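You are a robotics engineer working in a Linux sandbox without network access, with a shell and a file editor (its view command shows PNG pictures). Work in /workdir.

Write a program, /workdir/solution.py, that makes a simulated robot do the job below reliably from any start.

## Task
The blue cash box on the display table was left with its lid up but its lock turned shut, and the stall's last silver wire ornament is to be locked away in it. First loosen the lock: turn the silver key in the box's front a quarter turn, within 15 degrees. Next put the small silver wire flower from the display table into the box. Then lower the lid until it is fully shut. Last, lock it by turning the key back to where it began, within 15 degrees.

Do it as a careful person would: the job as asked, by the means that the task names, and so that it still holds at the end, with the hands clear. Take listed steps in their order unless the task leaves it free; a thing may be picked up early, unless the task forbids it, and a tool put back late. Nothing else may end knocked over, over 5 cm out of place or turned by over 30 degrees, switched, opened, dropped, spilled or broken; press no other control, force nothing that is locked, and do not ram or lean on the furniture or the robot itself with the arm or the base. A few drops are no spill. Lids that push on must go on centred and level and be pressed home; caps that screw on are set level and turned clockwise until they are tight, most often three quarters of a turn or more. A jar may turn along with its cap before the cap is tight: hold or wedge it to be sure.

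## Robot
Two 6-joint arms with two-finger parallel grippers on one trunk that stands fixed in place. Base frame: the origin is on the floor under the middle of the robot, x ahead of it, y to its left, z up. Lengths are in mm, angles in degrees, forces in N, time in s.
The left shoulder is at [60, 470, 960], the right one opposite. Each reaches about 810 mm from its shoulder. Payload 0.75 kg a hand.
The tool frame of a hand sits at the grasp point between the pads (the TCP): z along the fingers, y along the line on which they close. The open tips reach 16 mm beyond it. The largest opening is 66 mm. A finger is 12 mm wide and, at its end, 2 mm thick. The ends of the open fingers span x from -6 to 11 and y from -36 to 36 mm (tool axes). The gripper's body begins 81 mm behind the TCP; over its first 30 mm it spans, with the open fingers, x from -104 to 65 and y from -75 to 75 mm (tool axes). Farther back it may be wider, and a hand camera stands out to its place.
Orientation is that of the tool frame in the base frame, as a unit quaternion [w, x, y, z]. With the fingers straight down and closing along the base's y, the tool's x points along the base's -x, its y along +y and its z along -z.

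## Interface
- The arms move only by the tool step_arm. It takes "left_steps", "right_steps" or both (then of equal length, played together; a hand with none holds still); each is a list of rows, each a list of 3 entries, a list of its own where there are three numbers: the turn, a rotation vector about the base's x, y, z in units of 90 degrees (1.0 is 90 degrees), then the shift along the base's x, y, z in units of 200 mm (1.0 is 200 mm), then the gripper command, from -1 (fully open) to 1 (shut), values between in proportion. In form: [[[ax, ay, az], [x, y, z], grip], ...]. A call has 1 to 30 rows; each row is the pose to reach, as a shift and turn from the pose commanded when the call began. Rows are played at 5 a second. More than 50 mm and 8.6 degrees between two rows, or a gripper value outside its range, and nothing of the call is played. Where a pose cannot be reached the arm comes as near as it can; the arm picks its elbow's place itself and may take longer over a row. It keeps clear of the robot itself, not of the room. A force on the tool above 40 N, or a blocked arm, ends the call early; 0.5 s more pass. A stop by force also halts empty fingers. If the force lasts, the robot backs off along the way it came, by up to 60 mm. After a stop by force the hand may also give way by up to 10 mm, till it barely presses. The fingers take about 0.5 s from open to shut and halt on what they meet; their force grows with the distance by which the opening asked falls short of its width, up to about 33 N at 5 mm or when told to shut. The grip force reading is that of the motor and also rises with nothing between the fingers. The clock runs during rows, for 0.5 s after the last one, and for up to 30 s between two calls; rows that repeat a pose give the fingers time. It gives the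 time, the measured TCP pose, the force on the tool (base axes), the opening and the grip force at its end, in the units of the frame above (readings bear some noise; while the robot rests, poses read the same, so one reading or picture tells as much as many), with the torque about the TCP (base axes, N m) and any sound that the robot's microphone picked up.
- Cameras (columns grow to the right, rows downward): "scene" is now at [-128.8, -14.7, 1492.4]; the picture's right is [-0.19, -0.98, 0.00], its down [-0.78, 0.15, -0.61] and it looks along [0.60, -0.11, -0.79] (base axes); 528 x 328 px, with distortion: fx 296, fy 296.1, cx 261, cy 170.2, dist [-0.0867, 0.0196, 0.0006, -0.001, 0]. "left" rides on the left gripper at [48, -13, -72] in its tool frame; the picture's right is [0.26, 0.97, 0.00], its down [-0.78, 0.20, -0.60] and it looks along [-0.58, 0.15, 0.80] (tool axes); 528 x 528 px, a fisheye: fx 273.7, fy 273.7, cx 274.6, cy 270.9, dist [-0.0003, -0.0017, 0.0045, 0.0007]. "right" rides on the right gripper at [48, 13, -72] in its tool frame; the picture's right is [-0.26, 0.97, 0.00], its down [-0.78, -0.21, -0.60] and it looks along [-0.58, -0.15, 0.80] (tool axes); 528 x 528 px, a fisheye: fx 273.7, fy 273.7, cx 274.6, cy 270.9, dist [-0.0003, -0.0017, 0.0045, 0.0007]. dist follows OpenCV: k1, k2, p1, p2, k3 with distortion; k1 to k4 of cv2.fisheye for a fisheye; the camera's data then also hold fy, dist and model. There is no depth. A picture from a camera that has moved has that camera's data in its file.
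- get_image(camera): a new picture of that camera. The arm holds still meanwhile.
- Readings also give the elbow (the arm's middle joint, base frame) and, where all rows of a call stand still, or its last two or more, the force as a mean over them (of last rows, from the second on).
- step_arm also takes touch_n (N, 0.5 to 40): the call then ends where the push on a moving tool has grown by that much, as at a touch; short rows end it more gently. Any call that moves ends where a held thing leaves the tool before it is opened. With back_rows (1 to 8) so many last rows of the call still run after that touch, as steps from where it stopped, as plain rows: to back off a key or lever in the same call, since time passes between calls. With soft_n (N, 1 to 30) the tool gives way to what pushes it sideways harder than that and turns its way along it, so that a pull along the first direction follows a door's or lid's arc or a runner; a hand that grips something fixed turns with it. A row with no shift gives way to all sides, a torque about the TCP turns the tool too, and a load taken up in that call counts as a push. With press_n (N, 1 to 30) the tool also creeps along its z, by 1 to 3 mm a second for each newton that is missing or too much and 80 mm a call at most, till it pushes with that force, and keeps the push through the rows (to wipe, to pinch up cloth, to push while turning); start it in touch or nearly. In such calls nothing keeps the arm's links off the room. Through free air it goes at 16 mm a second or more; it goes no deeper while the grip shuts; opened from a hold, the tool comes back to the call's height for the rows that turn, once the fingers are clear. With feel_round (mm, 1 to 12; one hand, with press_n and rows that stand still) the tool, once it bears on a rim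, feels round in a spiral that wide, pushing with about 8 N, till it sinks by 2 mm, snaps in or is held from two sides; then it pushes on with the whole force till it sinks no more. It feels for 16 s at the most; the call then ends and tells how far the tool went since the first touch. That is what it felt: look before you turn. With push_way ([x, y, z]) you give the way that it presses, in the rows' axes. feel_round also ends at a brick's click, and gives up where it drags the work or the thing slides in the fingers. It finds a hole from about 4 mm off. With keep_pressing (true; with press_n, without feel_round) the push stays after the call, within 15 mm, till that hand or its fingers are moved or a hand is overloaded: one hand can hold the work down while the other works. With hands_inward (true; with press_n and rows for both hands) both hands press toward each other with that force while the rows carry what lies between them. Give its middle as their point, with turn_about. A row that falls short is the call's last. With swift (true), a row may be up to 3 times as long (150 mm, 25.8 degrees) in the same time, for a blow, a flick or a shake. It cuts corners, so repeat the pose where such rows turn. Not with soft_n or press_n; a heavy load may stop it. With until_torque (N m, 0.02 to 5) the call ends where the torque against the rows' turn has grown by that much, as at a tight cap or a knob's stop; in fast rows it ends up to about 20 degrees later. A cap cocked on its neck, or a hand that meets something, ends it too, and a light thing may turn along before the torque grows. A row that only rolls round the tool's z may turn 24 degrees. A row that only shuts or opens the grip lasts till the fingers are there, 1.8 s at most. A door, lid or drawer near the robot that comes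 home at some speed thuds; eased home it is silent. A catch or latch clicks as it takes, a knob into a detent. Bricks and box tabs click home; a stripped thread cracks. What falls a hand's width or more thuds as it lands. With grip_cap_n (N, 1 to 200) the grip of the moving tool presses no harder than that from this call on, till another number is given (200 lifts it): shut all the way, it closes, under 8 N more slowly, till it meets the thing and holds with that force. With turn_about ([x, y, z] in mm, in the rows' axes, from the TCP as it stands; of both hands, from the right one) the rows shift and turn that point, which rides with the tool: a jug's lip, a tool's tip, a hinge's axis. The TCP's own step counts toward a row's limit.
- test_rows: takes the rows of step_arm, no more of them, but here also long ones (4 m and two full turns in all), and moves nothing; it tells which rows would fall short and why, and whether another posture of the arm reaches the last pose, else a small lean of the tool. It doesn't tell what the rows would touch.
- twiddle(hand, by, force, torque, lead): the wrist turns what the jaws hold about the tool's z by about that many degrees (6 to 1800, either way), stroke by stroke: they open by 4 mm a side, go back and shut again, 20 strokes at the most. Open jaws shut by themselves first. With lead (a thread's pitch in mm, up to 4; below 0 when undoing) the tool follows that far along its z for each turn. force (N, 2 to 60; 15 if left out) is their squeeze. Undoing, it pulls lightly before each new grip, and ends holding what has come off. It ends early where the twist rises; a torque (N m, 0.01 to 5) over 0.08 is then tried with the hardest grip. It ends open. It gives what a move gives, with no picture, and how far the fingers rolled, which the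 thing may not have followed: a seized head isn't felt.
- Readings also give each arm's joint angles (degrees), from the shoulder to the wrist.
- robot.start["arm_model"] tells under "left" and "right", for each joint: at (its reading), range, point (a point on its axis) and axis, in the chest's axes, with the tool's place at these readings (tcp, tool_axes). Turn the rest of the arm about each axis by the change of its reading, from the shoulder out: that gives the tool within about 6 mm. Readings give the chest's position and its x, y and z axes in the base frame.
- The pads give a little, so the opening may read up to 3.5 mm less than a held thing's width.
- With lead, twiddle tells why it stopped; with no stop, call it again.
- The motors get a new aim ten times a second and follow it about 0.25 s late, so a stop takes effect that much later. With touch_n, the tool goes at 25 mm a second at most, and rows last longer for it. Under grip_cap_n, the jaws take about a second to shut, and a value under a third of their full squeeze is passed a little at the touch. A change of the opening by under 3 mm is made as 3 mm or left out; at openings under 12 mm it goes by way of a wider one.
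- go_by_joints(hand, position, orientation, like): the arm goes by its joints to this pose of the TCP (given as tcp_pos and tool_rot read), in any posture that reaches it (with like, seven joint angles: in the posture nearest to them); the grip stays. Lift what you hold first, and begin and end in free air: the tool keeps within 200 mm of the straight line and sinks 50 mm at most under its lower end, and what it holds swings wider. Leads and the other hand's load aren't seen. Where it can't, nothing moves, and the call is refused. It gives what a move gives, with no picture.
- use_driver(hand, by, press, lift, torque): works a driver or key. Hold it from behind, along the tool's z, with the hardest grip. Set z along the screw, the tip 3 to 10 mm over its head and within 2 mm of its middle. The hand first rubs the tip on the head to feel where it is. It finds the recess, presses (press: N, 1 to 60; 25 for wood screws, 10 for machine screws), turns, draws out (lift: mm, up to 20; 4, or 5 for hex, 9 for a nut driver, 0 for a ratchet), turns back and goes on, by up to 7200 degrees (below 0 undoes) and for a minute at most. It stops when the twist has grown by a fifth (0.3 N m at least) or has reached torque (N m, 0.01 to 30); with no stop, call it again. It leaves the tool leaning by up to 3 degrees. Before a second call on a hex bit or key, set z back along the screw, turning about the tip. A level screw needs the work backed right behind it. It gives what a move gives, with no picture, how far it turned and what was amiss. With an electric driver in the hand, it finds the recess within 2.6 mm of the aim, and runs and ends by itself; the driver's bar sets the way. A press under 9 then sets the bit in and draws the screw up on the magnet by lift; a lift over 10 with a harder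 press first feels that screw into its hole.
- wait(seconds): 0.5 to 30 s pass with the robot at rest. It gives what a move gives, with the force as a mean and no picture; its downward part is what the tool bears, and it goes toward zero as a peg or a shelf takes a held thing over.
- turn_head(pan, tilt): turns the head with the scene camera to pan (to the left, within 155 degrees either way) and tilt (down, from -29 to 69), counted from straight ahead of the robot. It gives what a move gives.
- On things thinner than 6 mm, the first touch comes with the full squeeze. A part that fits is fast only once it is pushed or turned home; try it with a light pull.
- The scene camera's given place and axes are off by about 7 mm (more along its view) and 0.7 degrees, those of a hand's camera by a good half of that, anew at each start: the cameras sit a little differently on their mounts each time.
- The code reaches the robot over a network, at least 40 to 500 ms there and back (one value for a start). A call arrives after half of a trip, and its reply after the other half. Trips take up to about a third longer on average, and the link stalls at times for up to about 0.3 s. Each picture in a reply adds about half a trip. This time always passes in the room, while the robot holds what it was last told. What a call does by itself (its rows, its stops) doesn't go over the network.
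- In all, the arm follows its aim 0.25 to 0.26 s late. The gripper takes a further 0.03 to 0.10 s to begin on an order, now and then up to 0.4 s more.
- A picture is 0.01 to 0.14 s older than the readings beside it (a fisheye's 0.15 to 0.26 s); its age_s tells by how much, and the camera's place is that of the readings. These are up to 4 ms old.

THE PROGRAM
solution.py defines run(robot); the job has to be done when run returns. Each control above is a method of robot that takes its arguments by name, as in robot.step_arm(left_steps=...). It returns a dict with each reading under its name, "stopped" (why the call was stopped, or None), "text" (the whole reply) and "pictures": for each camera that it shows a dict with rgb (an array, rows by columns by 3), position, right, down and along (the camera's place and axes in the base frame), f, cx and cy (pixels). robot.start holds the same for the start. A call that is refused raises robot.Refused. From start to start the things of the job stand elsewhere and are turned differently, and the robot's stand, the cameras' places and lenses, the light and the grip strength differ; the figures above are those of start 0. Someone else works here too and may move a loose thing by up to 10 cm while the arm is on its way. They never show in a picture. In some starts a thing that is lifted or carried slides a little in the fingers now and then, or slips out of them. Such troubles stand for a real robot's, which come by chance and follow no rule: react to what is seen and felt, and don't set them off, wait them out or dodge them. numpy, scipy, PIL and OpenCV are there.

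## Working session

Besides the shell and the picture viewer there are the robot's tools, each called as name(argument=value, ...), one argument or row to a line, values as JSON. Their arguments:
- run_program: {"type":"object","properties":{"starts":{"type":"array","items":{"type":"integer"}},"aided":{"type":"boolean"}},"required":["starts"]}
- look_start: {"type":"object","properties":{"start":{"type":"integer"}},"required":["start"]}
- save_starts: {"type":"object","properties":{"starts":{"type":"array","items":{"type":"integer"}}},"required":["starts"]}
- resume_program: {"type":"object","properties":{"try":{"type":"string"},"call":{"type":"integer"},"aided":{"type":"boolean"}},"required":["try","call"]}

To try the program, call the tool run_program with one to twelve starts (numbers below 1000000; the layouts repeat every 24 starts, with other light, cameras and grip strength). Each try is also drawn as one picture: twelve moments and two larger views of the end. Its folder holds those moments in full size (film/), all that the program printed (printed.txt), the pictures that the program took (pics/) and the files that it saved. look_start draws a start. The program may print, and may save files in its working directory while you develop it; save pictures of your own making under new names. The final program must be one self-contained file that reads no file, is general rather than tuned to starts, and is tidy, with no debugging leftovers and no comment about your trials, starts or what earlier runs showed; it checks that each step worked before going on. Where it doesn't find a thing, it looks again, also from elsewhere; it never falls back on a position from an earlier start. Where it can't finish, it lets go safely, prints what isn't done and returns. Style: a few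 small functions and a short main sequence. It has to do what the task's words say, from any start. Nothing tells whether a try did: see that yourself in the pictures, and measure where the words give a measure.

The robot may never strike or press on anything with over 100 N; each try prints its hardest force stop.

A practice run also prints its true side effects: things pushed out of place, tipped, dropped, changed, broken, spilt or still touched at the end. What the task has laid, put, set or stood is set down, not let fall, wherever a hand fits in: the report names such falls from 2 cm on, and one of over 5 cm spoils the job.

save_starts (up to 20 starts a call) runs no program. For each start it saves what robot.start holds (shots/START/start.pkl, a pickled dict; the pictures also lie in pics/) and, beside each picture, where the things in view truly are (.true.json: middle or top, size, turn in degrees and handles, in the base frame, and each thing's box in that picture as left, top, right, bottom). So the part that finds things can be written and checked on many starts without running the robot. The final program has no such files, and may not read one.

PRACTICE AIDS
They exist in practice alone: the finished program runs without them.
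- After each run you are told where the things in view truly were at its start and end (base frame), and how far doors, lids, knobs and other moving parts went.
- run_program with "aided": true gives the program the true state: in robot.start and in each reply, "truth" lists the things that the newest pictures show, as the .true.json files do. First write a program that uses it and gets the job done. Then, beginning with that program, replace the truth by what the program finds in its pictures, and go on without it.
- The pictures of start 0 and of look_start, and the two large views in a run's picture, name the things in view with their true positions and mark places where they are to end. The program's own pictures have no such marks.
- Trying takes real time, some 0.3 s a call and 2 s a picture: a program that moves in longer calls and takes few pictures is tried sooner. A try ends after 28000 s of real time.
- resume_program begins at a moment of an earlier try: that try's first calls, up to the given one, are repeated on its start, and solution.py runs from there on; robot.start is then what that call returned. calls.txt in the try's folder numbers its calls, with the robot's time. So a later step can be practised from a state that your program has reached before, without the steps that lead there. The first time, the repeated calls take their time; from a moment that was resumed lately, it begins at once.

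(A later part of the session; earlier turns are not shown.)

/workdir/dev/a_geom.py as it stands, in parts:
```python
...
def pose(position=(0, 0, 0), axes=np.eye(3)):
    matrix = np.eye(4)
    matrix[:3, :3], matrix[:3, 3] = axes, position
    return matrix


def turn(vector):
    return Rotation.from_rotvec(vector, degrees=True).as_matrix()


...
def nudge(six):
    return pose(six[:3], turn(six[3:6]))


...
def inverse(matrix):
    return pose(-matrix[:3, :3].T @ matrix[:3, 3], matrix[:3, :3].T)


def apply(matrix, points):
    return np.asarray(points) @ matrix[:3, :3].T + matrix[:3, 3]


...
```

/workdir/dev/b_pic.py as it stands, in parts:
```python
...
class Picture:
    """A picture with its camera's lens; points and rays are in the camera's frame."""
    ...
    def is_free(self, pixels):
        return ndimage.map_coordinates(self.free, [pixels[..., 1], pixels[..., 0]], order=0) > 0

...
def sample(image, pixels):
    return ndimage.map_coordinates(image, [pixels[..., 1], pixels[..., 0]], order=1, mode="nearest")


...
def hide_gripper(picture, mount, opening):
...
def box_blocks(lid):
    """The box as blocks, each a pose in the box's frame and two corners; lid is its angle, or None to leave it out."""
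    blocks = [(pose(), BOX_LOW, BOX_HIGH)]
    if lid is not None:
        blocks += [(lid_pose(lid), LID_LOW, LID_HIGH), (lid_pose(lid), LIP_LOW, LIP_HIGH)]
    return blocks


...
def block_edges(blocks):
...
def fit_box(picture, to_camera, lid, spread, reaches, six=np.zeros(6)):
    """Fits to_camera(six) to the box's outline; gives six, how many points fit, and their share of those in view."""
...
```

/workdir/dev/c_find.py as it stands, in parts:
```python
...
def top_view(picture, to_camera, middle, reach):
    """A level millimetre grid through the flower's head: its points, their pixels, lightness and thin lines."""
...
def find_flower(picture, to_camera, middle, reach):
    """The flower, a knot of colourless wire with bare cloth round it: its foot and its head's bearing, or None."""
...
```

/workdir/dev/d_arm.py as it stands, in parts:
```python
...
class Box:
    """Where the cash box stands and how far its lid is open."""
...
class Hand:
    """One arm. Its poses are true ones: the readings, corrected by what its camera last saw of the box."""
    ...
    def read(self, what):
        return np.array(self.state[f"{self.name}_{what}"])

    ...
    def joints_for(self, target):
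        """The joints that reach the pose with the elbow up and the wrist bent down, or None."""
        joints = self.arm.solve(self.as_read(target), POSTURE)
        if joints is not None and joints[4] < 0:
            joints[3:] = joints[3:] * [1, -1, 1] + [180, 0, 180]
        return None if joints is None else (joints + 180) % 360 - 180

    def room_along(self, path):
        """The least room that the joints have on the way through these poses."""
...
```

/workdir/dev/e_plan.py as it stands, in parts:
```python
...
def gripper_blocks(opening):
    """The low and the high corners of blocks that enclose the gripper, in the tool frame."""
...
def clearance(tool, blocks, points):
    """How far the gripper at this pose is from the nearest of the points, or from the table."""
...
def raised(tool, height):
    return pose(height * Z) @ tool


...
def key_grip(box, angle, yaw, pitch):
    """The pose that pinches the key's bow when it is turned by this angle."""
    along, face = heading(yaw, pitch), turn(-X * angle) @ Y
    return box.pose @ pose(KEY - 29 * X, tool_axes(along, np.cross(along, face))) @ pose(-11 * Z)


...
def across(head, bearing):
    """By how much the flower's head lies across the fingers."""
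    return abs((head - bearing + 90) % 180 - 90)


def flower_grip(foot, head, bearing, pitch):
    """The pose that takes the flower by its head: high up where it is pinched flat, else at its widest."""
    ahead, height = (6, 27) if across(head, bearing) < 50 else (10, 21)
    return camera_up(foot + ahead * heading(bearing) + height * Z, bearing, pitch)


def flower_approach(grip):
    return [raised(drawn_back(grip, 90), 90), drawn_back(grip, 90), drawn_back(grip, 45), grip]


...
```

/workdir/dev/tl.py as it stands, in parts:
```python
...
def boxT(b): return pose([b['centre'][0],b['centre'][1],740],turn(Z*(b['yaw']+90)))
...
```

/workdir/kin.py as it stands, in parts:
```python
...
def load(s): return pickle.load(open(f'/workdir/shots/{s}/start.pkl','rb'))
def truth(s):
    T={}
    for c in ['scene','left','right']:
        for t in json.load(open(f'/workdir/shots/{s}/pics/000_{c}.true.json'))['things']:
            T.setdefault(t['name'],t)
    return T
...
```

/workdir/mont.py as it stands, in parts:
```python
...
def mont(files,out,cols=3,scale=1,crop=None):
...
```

View /workdir/start0/pics/000_scene.png

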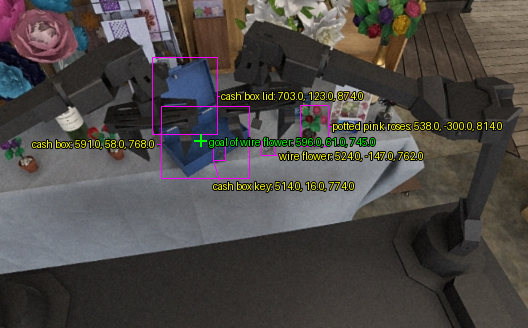

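```bash
cd /workdir && cat dev/e3.py dev/e5.py dev/e6.py dev/e7.py t19.py t13.py mont.py; ls runs; python3 -c "
from kin import *
import json
for t in truth(0).values(): print(t)
for s in range(24):
    T=truth(s); print(s,[round(x) for x in T['cash box']['centre'][:2]],round(T['cash box']['yaw']+90),[round(x) for x in T['wire flower']['centre'][:2]],round(T['wire flower']['yaw']),[(k[:12],[round(x) for x in v['centre'][:2]]) for k,v in T.items() if 'centre' in v and k not in('cash box','wire flower') and np.hypot(*(np.array(v['centre'][:2])-T['wire flower']['centre'][:2]))<200])
print(load(0)['arm_model']['right'])
"; nproc
```

```text
def run(robot):
    hands,box=setup(robot)
    h=hands['right']
    def kp(back,ang=0,tilt=38,yaw=0,P=29,tip=5):
        z=heading(yaw,tilt);nrm=turn(-X*ang)@Y
        return box.pose@pose(KEY-P*X,tool_axes(z,np.cross(z,nrm)))@pose(-(16-tip+back)*Z)
    h.swing(kp(80),[50,50,80,-100,50,-30])
    h.look()
    h.move(kp(30));h.settle(kp(30));h.look();h.settle(kp(30))
    h.grip=24
    h.move(kp(0),stride=15);h.settle(kp(0));h.look();h.settle(kp(0))
    tr(robot)
    for F,angs in ((15,(30,30,30,10,10)),(15,(-20,-30,-30,-30,-10))):
        h.set_grip(0,F);h.look();tr(robot)
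        for a in angs:
            h.move(h.tool@pose(axes=turn(-Z*a)),until_torque=0.4);tr(robot)
        h.look()
        h.set_grip(24);tr(robot);h.look()
    h.move(h.tool@pose(-40*Z));h.look();tr(robot)
def run(robot):
    hands,box=setup(robot)
    h=hands['right']
    T=things(robot.get_image(camera='scene'))
    def flower():
        T=things(robot.get_image(camera='scene'))
        if 'wire flower' not in T: T={**T,**things(robot.get_image(camera='right'))}
        b=T['cash box'];B=pose([b['centre'][0],b['centre'][1],740],turn(Z*(b['yaw']+90)))@pose(3*X)
        f=T['wire flower']
        print('  FL',f['centre'],f['yaw'],f['tilt'],f['foot_top_z'],'tcp-fl',apply(B@inverse(box.pose),h.tool[:3,3])-f['centre'])
        return apply(box.pose@inverse(B),[f['centre'][0],f['centre'][1],740]),f['yaw']
    def ax(b,p): return tool_axes(heading(b,p),Z)
    h.swing(pose([470,-130,940],ax(10,55)),[50,10,80,-40,60,-130])
    h.look()
    p,yaw=flower()
    b=-25
    def gp(back,z=28): return pose(p+z*Z,ax(b,50))@pose(-back*Z)
    print(h.joints_for(gp(0)))
    h.move(gp(90));h.settle(gp(90));h.look()
    p,yaw=flower()
    h.move(gp(50));h.settle(gp(50));h.look()
    p,yaw=flower()
    h.move(gp(0),stride=15);h.settle(gp(0));h.look();flower()
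    h.set_grip(0,12);h.look();flower()
    h.move(pose(60*Z)@h.tool);h.look();flower()
    h.move(pose(-58*Z)@h.tool,stride=10);h.look();flower()
    h.set_grip(66);h.look();flower()
    h.move(gp(90));h.look();flower()
def run(robot):
    hands,box=setup(robot)
    h=hands['right']
    def P(r,z=900): return pose(np.array([60,-470,0])+heading(43)*r+z*Z,tool_axes(heading(28,47),Z))
    h.swing(P(660,860),[50,30,80,-40,60,-130])
    for r in (690,700,710,718,724,728,700,728):
        h.move(P(r,860));print((h.tool-P(r,860))[:3,3])
    for z in (830,860,830,860):
        h.move(P(722,z),stride=15);print((h.tool-P(722,z))[:3,3])
    h.move(P(660,860));h.move(P(726,860));h.move(P(660,860))
def run(robot):
    hands,box=setup(robot)
    h=hands['left']
    def fork(a,pitch,back=0,yaw=-20,y=95):
        p=apply(lid_pose(a),[-170,y,6]);z=heading(yaw,pitch)
        return box.pose@pose(p,tool_axes(z,np.cross(Z,z)))@pose((6-back)*Z)
    h.swing(fork(105,55,110),[25,30,60,-18,54,-58])
    h.look();tr(robot)
    h.move(fork(105,55,50));h.look();tr(robot)
    h.settle(fork(105,55,50));h.look()
    h.move(fork(105,55,0),stride=15);h.settle(fork(105,55,0));h.look();tr(robot)
    for a,p in ((95,55),(85,55),(75,55),(60,50)):
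        h.move(fork(a,p),stride=15);h.photograph();tr(robot)
    h.move(fork(60,50,50),stride=10);tr(robot)
    robot.wait(seconds=3);tr(robot);h.photograph()
for f in ('a_geom','b_pic','c_find','d_arm','tl'): exec(open(f'/workdir/dev/{f}.py').read())
out=[]
for run in ('009_start1','009_start8','009_start17'):
  for n in (1,2,3,4):
    d=pickle.load(open(glob.glob(f'runs/{run}/h{n:02d}*.pkl')[0],'rb'))
    p=Picture(d['pic']);hide_gripper(p,d['mount'],d['opening'])
    tool=d['tool']
    if n==1:
        six,c,sh=fit_box(p,lambda s:inverse(tool@nudge(s)@d['mount'])@d['box'],105,np.repeat([14.,5.],3),(50,30,18,10,6,3,2,2));tool=tool@nudge(six)
        T={t['name']:t for t in d['truth']};B=boxT(T['cash box'])@pose(3*X)
    tc=inverse(tool@d['mount'])
    f=[t for t in d['truth'] if 'wire' in t['name']][0];F=apply(d['box']@inverse(B),f['centre'])
    t=time.time();r=find_flower(p,tc,[570,-130],200)
    points,pixels,seen,wire=top_view(p,tc,[570,-130],200)
    print(run,n,None if r is None else r-F,time.time()-t)
    im=np.stack([sample(p.rgb[...,c],pixels) for c in range(3)],-1)*(0.5+.5*seen[...,None])
    im[wire]=[255,255,0];im[sample(p.colour,pixels)>.3]*=[1,.3,1]
    out.append(im[::-1,::-1].astype(np.uint8))
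mont(out,'view/a.png',4,1)
import pickle,glob,sys
from mont import mont
d=sys.argv[1];ns=[int(x) for x in sys.argv[2].split(',')]
fs=[pickle.load(open(glob.glob(f'{d}/h{n:02d}_*.pkl')[0],'rb'))['pic']['rgb'] for n in ns]
mont(fs,sys.argv[3] if len(sys.argv)>3 else 'view/a.png',3,1)
import sys
from PIL import Image
def mont(files,out,cols=3,scale=1,crop=None):
    ims=[Image.open(f).convert('RGB') if isinstance(f,str) else Image.fromarray(f) for f in files]
    if crop: ims=[i.crop(crop) for i in ims]
    ims=[i.resize((int(i.width*scale),int(i.height*scale)),Image.LANCZOS) for i in ims]
    w=max(i.width for i in ims);h=max(i.height for i in ims)
    cols=min(cols,len(ims))
    W=Image.new('RGB',(w*cols,h*((len(ims)+cols-1)//cols)))
    for k,i in enumerate(ims): W.paste(i,((k%cols)*w,(k//cols)*h))
    W.save(out)
if __name__=='__main__':
    mont(sys.argv[3:],'/workdir/view/a.png',int(sys.argv[1]),float(sys.argv[2]))
002_start1
004_start2
005_start2
006_start2
007_start7
008_start2
009_start1
009_start17
009_start8
010_start8
011_start33
011_start40
011_start8
012_start7
013_start43
013_start5
014_start43
014_start5
{'name': 'cash box key', 'centre': [514.0, 16.0, 774.0], 'handles': [[498.0, 4.0, 770.0]], 'moves': 'turns', 'axis': [-0.86, -0.5, 0.0], 'pivot': [518.0, 16.0, 770.0], 'now': 0.0, 'shut_open': [0.0, 90.0], 'box': [213, 145, 225, 160]}
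{'name': 'wire flower', 'centre': [524.0, -147.0, 762.0], 'size': [51.0, 42.0, 44.0], 'yaw': 106.0, 'tilt': 0, 'foot_top_z': [740.0, 784.0], 'box': [261, 141, 275, 155]}
{'name': 'cash box', 'centre': [591.0, 58.0, 768.0], 'size': [250.0, 176.0, 56.0], 'yaw': -60.0, 'tilt': 0, 'foot_top_z': [740.0, 796.0], 'box': [161, 106, 249, 178]}
{'name': 'cash box lid', 'centre': [703.0, 123.0, 874.0], 'handles': [[710.0, 127.0, 964.0]], 'moves': 'turns', 'axis': [-0.5, 0.86, 0.0], 'pivot': [665.0, 101.0, 794.0], 'now': 105.0, 'shut_open': [0.0, 105.0], 'box': [152, 57, 217, 134]}
{'name': 'potted pink roses', 'centre': [538.0, -300.0, 814.0], 'size': [88.0, 69.0, 148.0], 'yaw': -90.0, 'tilt': 0, 'foot_top_z': [740.0, 888.0], 'box': [300, 105, 328, 146]}
0 [591, 58] 30 [524, -147] 106 [('cash box key', [514, 16]), ('potted pink ', [538, -300])]
1 [569, 124] 10 [526, -170] 5 [('potted pink ', [538, -250])]
2 [586, 95] 20 [587, -133] 22 [('potted pink ', [538, -250])]
3 [582, 60] 24 [533, -164] 12 [('cash box key', [500, 27])]
4 [582, 74] 10 [554, -190] -104 []
5 [586, 145] 20 [620, -60] 110 [('potted pink ', [538, -200])]
6 [578, 87] 15 [594, -158] 78 [('potted pink ', [538, -250])]
7 [586, 95] 20 [588, -95] 151 [('cash box key', [502, 67])]
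8 [586, 95] 20 [569, -119] 74 [('cash box key', [502, 67]), ('potted pink ', [538, -250])]
9 [593, 103] 18 [559, -94] 92 [('potted pink ', [538, -250])]
10 [586, 95] 20 [524, -152] -94 [('potted pink ', [538, -250])]
11 [586, 95] 20 [527, -146] -79 [('potted pink ', [538, -250])]
12 [593, 110] 34 [527, -147] 132 [('potted pink ', [538, -250])]
13 [586, 145] 20 [557, -111] 89 [('potted pink ', [538, -200])]
14 [586, 95] 20 [564, -121] 132 [('cash box key', [502, 67]), ('potted pink ', [538, -250])]
15 [586, 95] 20 [542, -121] 11 [('cash box key', [502, 67]), ('potted pink ', [538, -250])]
16 [568, 147] 12 [530, -74] -66 [('potted pink ', [538, -250])]
17 [586, 95] 20 [528, -153] 118 [('potted pink ', [538, -250])]
18 [586, 95] 20 [597, -115] 16 [('potted pink ', [538, -250])]
19 [582, 155] 24 [569, -99] 92 [('potted pink ', [538, -200])]
20 [586, 128] 30 [539, -134] 61 [('potted pink ', [538, -250])]
21 [574, 109] 14 [552, -86] -30 [('cash box key', [487, 90]), ('potted pink ', [538, -200])]
22 [586, 145] 20 [592, -64] -63 [('potted pink ', [538, -200])]
23 [641, 97] 33 [609, -102] -111 [('cash box key', [566, 51])]
{'at': [60.63, 18.28, 0.0, 62.88, 0.05, 99.64, 60.59], 'range': [[-175.0, 175.0], [-104.0, 70.0], [0.0, 0.0], [2.0, 178.0], [-175.0, 175.0], [-105.0, 126.0], [-175.0, 175.0]], 'point': [[60.0, -470.0, -48.1], [60.0, -470.0, 0.0], [60.0, -470.0, 0.0], [133.9, -338.7, 266.2], [230.8, -166.5, 296.9], [279.3, -80.4, 312.3], [278.5, -81.6, 207.5]], 'axis': [[0.0, 0.0, 1.0], [-0.8715, 0.4905, 0.0], [0.0, 0.0, 0.0], [-0.8715, 0.4905, 0.0], [0.4846, 0.8611, 0.1537], [-0.8715, 0.4903, 0.0008], [-0.0076, -0.0117, -0.9999]], 'slides': [False, False, False, False, False, False, False], 'tcp': [277.8, -82.7, 112.6], 'tool_axes': [[-1.0, 0.0, 0.0068], [-0.0001, 0.9999, -0.0117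], [-0.0068, -0.0117, -0.9999]]}
2
```

```bash
cd /workdir && cat > t21.py <<'EOF'
for f in ('a_geom','b_pic','c_find','d_arm','e_plan','tl'): exec(open(f'/workdir/dev/{f}.py').read())
from kin import load,truth
np.set_printoptions(precision=0)
class R: pass
def mk(s):
    r=R();r.start=load(s);T=truth(s)
    box=Box(r);box.pose=boxT(T['cash box'])@pose(-3*X)
    return T,box,Hand(r,'left',box),Hand(r,'right',box)
T,box,L,Rr=mk(23)
for h in (L,Rr):
  for yaw in (-32,-24,-16,-8,0,8,16,24):
    g=key_grip(box,0,yaw,39)
    print(h.name,yaw,[h.joints_for(g@pose(axes=turn(-Z*r))) for r in(0,112)])
for s in (6,7,21):
    T,box,L,Rr=mk(s)
    foot=np.array([*T['wire flower']['centre'][:2],740]);head=T['wire flower']['yaw']
    ry=T.get('potted pink roses',{'centre':[538,-250]})['centre'][1]
    g=np.mgrid[-35:36:8,-44:45:8,60:149:8].reshape(3,-1).T;g=g[(g[:,0]/38)**2+(g[:,1]/47)**2<1]+[538,ry,740]
    bx=apply(box.pose,block_edges(box_blocks(105))[0])
    print(s,foot,head)
    for b in range(-50,71,10):
        row=[]
        for p in (40,45,55,65,80):
            grip=flower_grip(foot,head,b,p);path=flower_approach(grip)+[raised(grip,35),raised(grip,70)]
            row.append('%5.0f r%3.0f b%3.0f |'%(Rr.room_along(path),min(clearance(x,gripper_blocks(66),g) for x in path),min(clearance(x,gripper_blocks(66),bx) for x in path)))
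        print(b,'ac%2d'%across(head,b),*row)
EOF
python3 t21.py; python3 mont.py 3 1 shots/{4,6,7,21,3,23}/pics/000_scene.png
```

```text
left -32 [array([ 54.,  59.,  63., -65.,  45., -60.]), array([ 54.,  59.,  62., -65.,  45.,  52.])]
left -24 [array([ 55.,  64.,  53., -60.,  54., -67.]), array([ 55.,  64.,  53., -60.,  54.,  45.])]
left -16 [array([ 56.,  70.,  40., -55.,  65., -74.]), array([ 56.,  70.,  40., -55.,  65.,  38.])]
left -8 [None, None]
left 0 [None, None]
left 8 [None, None]
left 16 [None, None]
left 24 [None, None]
right -32 [array([  57.,   74.,   32.,  -53.,   54., -120.]), array([ 57.,  74.,  32., -53.,  54., 128.])]
right -24 [array([  56.,   67.,   46.,  -57.,   43., -113.]), array([ 56.,  67.,  46., -57.,  43., 135.])]
right -16 [array([  54.,   63.,   55.,  -60.,   33., -109.]), array([ 54.,  63.,  55., -60.,  33., 139.])]
right -8 [array([  52.,   60.,   60.,  -63.,   24., -107.]), array([ 52.,  60.,  60., -62.,  24., 141.])]
right 0 [array([  50.,   59.,   64.,  -61.,   15., -109.]), array([ 50.,  59.,  64., -61.,  15., 139.])]
right 8 [array([  48.,   58.,   66.,  -45.,    7., -126.]), array([ 48.,  58.,  66., -45.,   7., 122.])]
right 16 [array([ 45.,  58.,  66.,  30.,   6., 158.]), array([45., 58., 66., 30.,  6., 46.])]
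right 24 [array([ 43.,  58.,  65.,  59.,  13., 128.]), array([43., 58., 65., 59., 13., 16.])]
6 [ 594. -158.  740.] 78.0
-50 ac52  -inf r  4 b  0 |  -inf r 14 b  0 |  -inf r  6 b  0 |  -inf r  0 b 15 |  -inf r  0 b 20 |
-40 ac62    -1 r  4 b  0 |     0 r  5 b  4 |    -3 r  0 b 13 |  -inf r  0 b 18 |  -inf r  0 b 20 |
-30 ac72     7 r  1 b  4 |     8 r  0 b 16 |     8 r  0 b 17 |     2 r  0 b 18 |  -inf r  0 b 20 |
-20 ac82    12 r  0 b  4 |    13 r  0 b 16 |    13 r  0 b 17 |     8 r  0 b 18 |  -inf r  0 b 20 |
-10 ac88    15 r  0 b  4 |    14 r  0 b 16 |    16 r  0 b 17 |    12 r  0 b 18 |  -inf r  0 b 20 |
0 ac78    10 r  0 b  4 |     9 r  0 b 16 |    12 r  0 b 17 |    14 r  0 b 18 |  -inf r  0 b 20 |
10 ac68     5 r  0 b  4 |     5 r  0 b 16 |     8 r  0 b 17 |    15 r  0 b 18 |  -inf r  0 b 20 |
20 ac58     0 r  0 b  4 |    -0 r  0 b 16 |     5 r  0 b 17 |    11 r  0 b 18 |    -6 r  0 b 20 |
30 ac48    -3 r  0 b 10 |    -3 r  0 b 22 |    -4 r  0 b 23 |    -5 r  0 b 24 |    -5 r  0 b 26 |
40 ac38     0 r  0 b 10 |    -0 r  0 b 22 |     5 r  0 b 23 |    10 r  0 b 24 |    -4 r  0 b 26 |
50 ac28     5 r  0 b 10 |     4 r  0 b 22 |     8 r  0 b 23 |    15 r  0 b 24 |    -7 r  0 b 26 |
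60 ac18    10 r  0 b 10 |     9 r  0 b 22 |    12 r  0 b 23 |    15 r  0 b 24 |  -inf r  0 b 26 |
70 ac 8    14 r  0 b 10 |    14 r  0 b 22 |    16 r  0 b 23 |    13 r  0 b 24 |  -inf r  0 b 26 |
7 [588. -95. 740.] 151.0
-50 ac21  -inf r 10 b  0 |  -inf r 22 b  0 |  -inf r 23 b  0 |  -inf r 24 b  5 |  -inf r 26 b 17 |
-40 ac11  -inf r 10 b  0 |  -inf r 22 b  0 |  -inf r 23 b  0 |  -inf r 24 b  1 |  -inf r 26 b 11 |
-30 ac 1    -1 r 10 b  0 |    -4 r 22 b  0 |  -inf r 23 b  0 |  -inf r 24 b  0 |  -inf r 26 b  7 |
-20 ac 9     4 r 10 b  0 |     4 r 22 b  0 |     3 r 23 b  0 |  -inf r 24 b  0 |  -inf r 26 b  4 |
-10 ac19    10 r 10 b  0 |    10 r 22 b  0 |     9 r 23 b  0 |     1 r 24 b  0 |  -inf r 26 b  3 |
0 ac29    13 r 10 b  0 |    13 r 22 b  0 |    13 r 23 b  0 |     6 r 24 b  0 |  -inf r 26 b  1 |
10 ac39     8 r 10 b  0 |     8 r 22 b  0 |    12 r 23 b  0 |     8 r 24 b  0 |  -inf r 26 b  2 |
20 ac49     3 r  8 b  0 |     3 r  8 b  0 |     9 r  8 b  0 |    10 r 14 b  1 |  -inf r 26 b  3 |
30 ac59    -0 r  0 b  2 |    -2 r  0 b  2 |     6 r  0 b  1 |     3 r 10 b  1 |  -inf r 20 b  1 |
40 ac69    -1 r  0 b  4 |    -2 r  0 b  6 |     5 r  0 b  5 |     2 r 11 b  3 |  -inf r 20 b  1 |
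50 ac79     2 r  0 b  4 |     3 r  0 b 11 |     9 r  0 b  8 |     9 r  0 b  6 |  -inf r  5 b  2 |
60 ac89     7 r  0 b  4 |     8 r  0 b 16 |    12 r  0 b 14 |     8 r  0 b 10 |  -inf r  0 b  5 |
70 ac81    12 r  0 b  4 |    13 r  0 b 16 |    12 r  0 b 17 |     5 r  0 b 16 |  -inf r  0 b  9 |
21 [552. -86. 740.] -30.0
-50 ac20  -inf r 10 b  0 |  -inf r 22 b  0 |  -inf r 23 b  0 |  -inf r 24 b  5 |  -inf r 13 b 17 |
-40 ac10  -inf r 10 b  0 |  -inf r 22 b  0 |  -inf r 23 b  0 |  -inf r 20 b  3 |  -inf r  6 b 12 |
-30 ac 0     0 r 10 b  0 |     2 r 22 b  0 |    -2 r 19 b  0 |  -inf r 11 b  1 |  -inf r  4 b  8 |
-20 ac10     8 r 10 b  0 |     9 r 17 b  0 |     9 r 10 b  0 |     1 r  7 b  0 |  -inf r  0 b  7 |
-10 ac20    13 r 10 b  0 |    14 r  8 b  0 |    14 r  7 b  0 |     8 r  1 b  0 |  -inf r  0 b  6 |
0 ac30    14 r  5 b  0 |    13 r  5 b  0 |    15 r  3 b  0 |    12 r  0 b  0 |  -inf r  0 b  5 |
10 ac40     9 r  0 b  2 |     8 r  0 b  2 |    11 r  0 b  2 |    14 r  0 b  3 |  -inf r  0 b  7 |
20 ac50     4 r  0 b  4 |     4 r  0 b  5 |     8 r  0 b  5 |    15 r  0 b  5 |  -inf r  0 b  5 |
30 ac60    -1 r  0 b  4 |    -1 r  0 b  9 |     5 r  0 b  8 |     7 r  0 b  7 |  -inf r  0 b  5 |
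40 ac70    -3 r  0 b  4 |  -inf r  0 b 15 |    -0 r  0 b 12 |    -2 r  0 b  9 |  -inf r  2 b  6 |
50 ac80     1 r  0 b  4 |     1 r  0 b 16 |     6 r  0 b 17 |    13 r  0 b 13 |  -inf r  0 b  7 |
60 ac90     6 r  0 b  4 |     5 r  0 b 16 |     9 r  0 b 17 |    14 r  0 b 18 |  -inf r  0 b 12 |
70 ac80    11 r  0 b  4 |    10 r  0 b 16 |    13 r  0 b 17 |    12 r  0 b 18 |  -inf r  0 b 20 |
```

View /workdir/view/a.png

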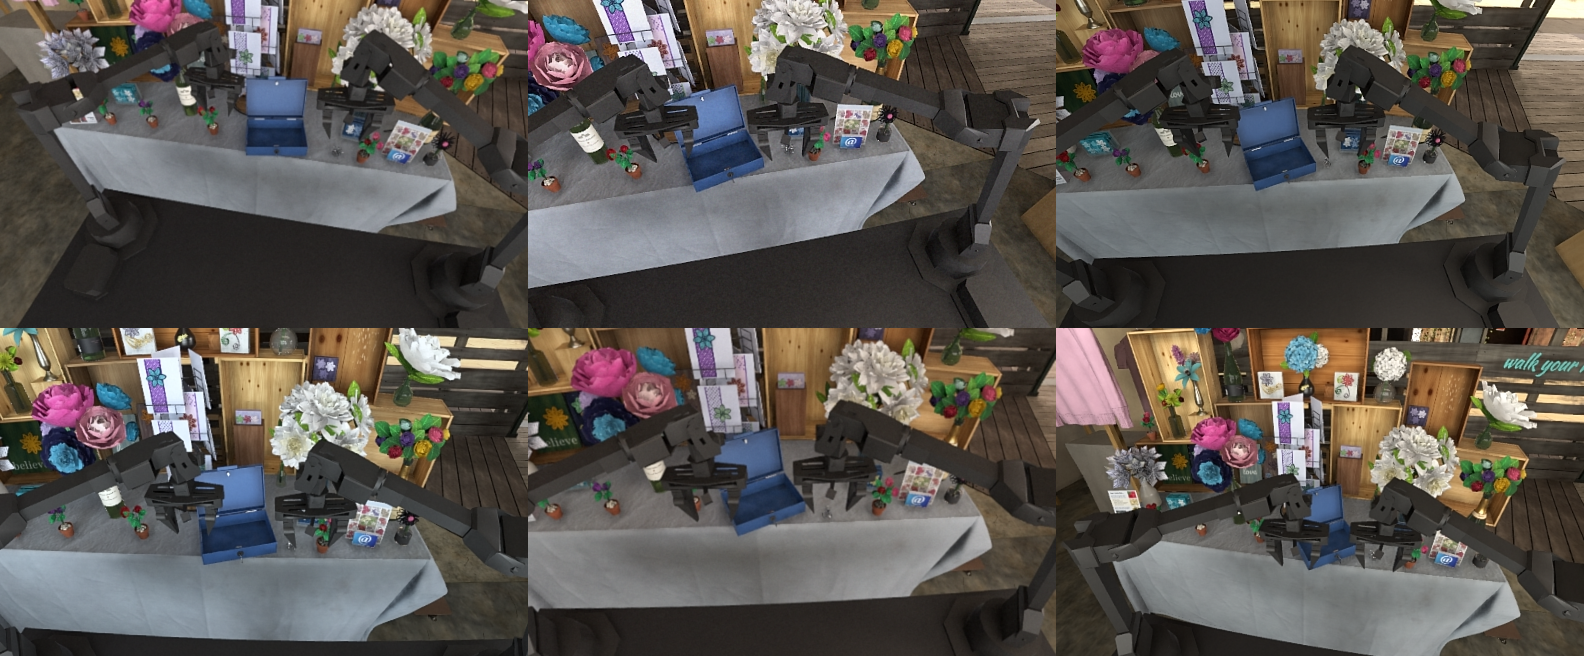

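```bash
cd /workdir && ls runs/009_start1 runs/011_start33 runs/010_start8 | head -80; cat > t19.py <<'EOF'
for f in ('a_geom','b_pic','c_find','d_arm','tl'): exec(open(f'/workdir/dev/{f}.py').read())
out=[]
for run in ('009_start1','009_start8','009_start17','011_start33','011_start40','011_start8'):
  for n in (1,2,3):
    d=pickle.load(open(glob.glob(f'runs/{run}/h{n:02d}*.pkl')[0],'rb'))
    p=Picture(d['pic']);hide_gripper(p,d['mount'],d['opening'])
    tool=d['tool']
    if n==1:
        six,c,sh=fit_box(p,lambda s:inverse(tool@nudge(s)@d['mount'])@d['box'],105,np.repeat([14.,5.],3),(50,30,18,10,6,3,2,2));tool=tool@nudge(six)
        T={t['name']:t for t in d['truth']};B=boxT(T['cash box'])@pose(3*X)
        sh,le=(tool-d['reading'])[:3,3],tool[:3,:3]@d['reading'][:3,:3].T
    tool=pose(d['reading'][:3,3]+sh,le@d['reading'][:3,:3])
    tc=inverse(tool@d['mount'])
    f=[t for t in d['truth'] if 'wire' in t['name']][0];F=apply(d['box']@inverse(B),f['centre'])
    t=time.time();r=find_flower(p,tc,[570,-130],150)
    points,pixels,light,wire=top_view(p,tc,F,100)
    print(run,n,None if r is None else ((r[0]-F)[:2],round((r[1]-f['yaw']+90)%180-90)),f['yaw'],round(time.time()-t,1))
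    im=np.stack([sample(p.rgb[...,c],pixels) for c in range(3)],-1)*(0.5+.5*p.is_free(pixels)[...,None])
    im0=im.copy()
    im[wire]=[255,255,0];im[sample(p.colour,pixels)>.3]*=[1,.3,1]
    out+=[im0[::-1,::-1].astype(np.uint8),im[::-1,::-1].astype(np.uint8)]
mont(out,'view/a.png',6,1.25)
EOF
python3 t19.py
```

```text
runs/009_start1:
calls.txt
film
film.png
h01_right.pkl
h02_right.pkl
h03_right.pkl
h04_right.pkl
h05_right.pkl
h06_right.pkl
h07_right.pkl
h08_right.pkl
h09_right.pkl
pics
printed.txt
solution.py

runs/010_start8:
calls.txt
film
film.png
pics
printed.txt
solution.py

runs/011_start33:
calls.txt
film
film.png
pics
printed.txt
solution.py
009_start1 1 (array([ 3.33, -1.33]), -5) 5.0 0.1
009_start1 2 (array([ 0.66, -3.51]), -1) 5.0 0.2
009_start1 3 (array([ 1.82, -5.2 ]), 2) 5.0 0.1
009_start8 1 (array([-4.4 ,  1.43]), -14) 74.0 0.1
009_start8 2 (array([2.91, 1.25]), -28) 74.0 0.1
009_start8 3 (array([-0.76,  3.75]), 29) 78.0 0.1
009_start17 1 (array([-2.71, -1.47]), 15) 118.0 0.1
009_start17 2 (array([-3.23, -3.54]), 18) 118.0 0.1
009_start17 3 (array([-2.58, -2.84]), 12) 118.0 0.1Traceback (most recent call last):
  File "/workdir/t19.py", line 5, in <module>
    d=pickle.load(open(glob.glob(f'runs/{run}/h{n:02d}*.pkl')[0],'rb'))
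                       ~~~~~~~~~~~~~~~~~~~~~~~~~~~~~~~~~~~~~~^^^
IndexError: list index out of range
```

View /workdir/view/a.png

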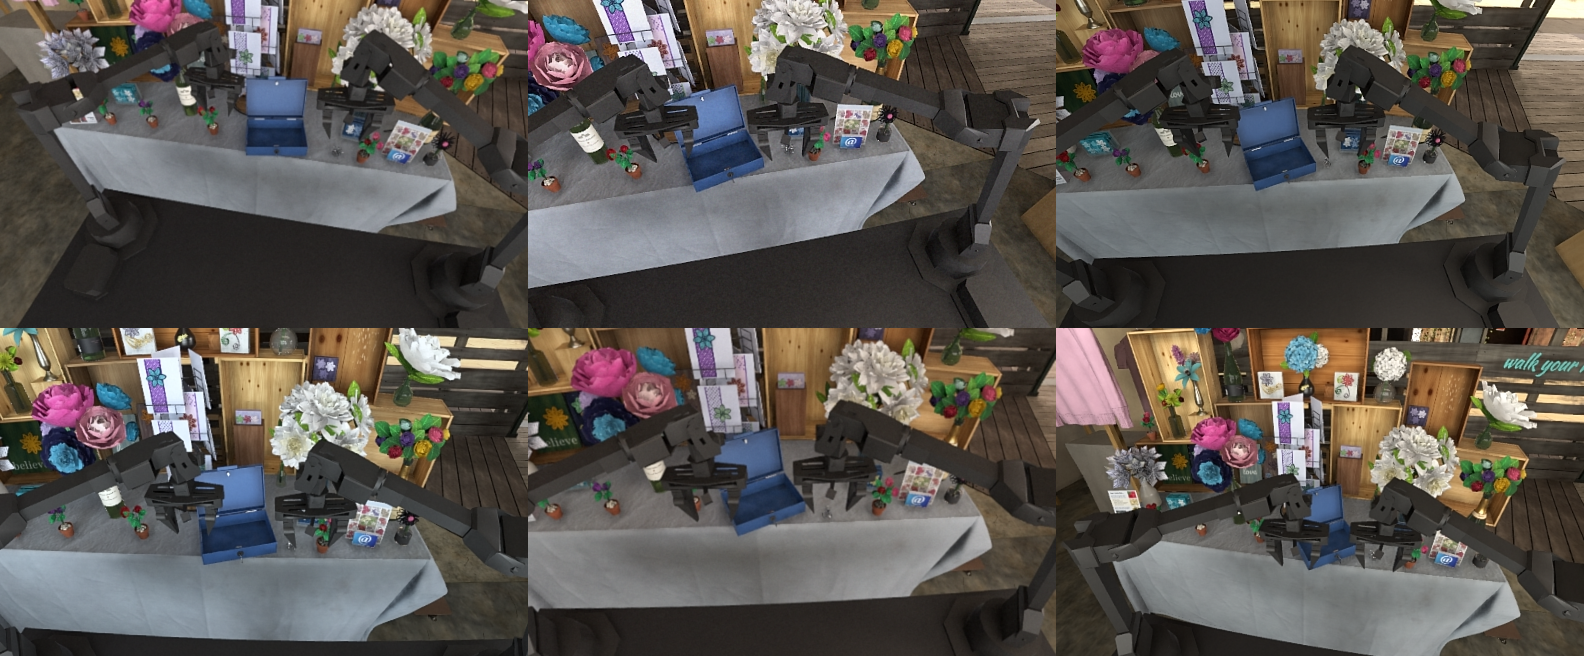

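```bash
cd /workdir && sed -i "s/,'011_start33','011_start40','011_start8'//" t19.py && sed -i "s/6,1.25/6,1.3/" t19.py && python3 t19.py >/dev/null; python3 t13.py runs/009_start17 1,2,3,4,5,6 view/b.png
```

```text
(no output)
```

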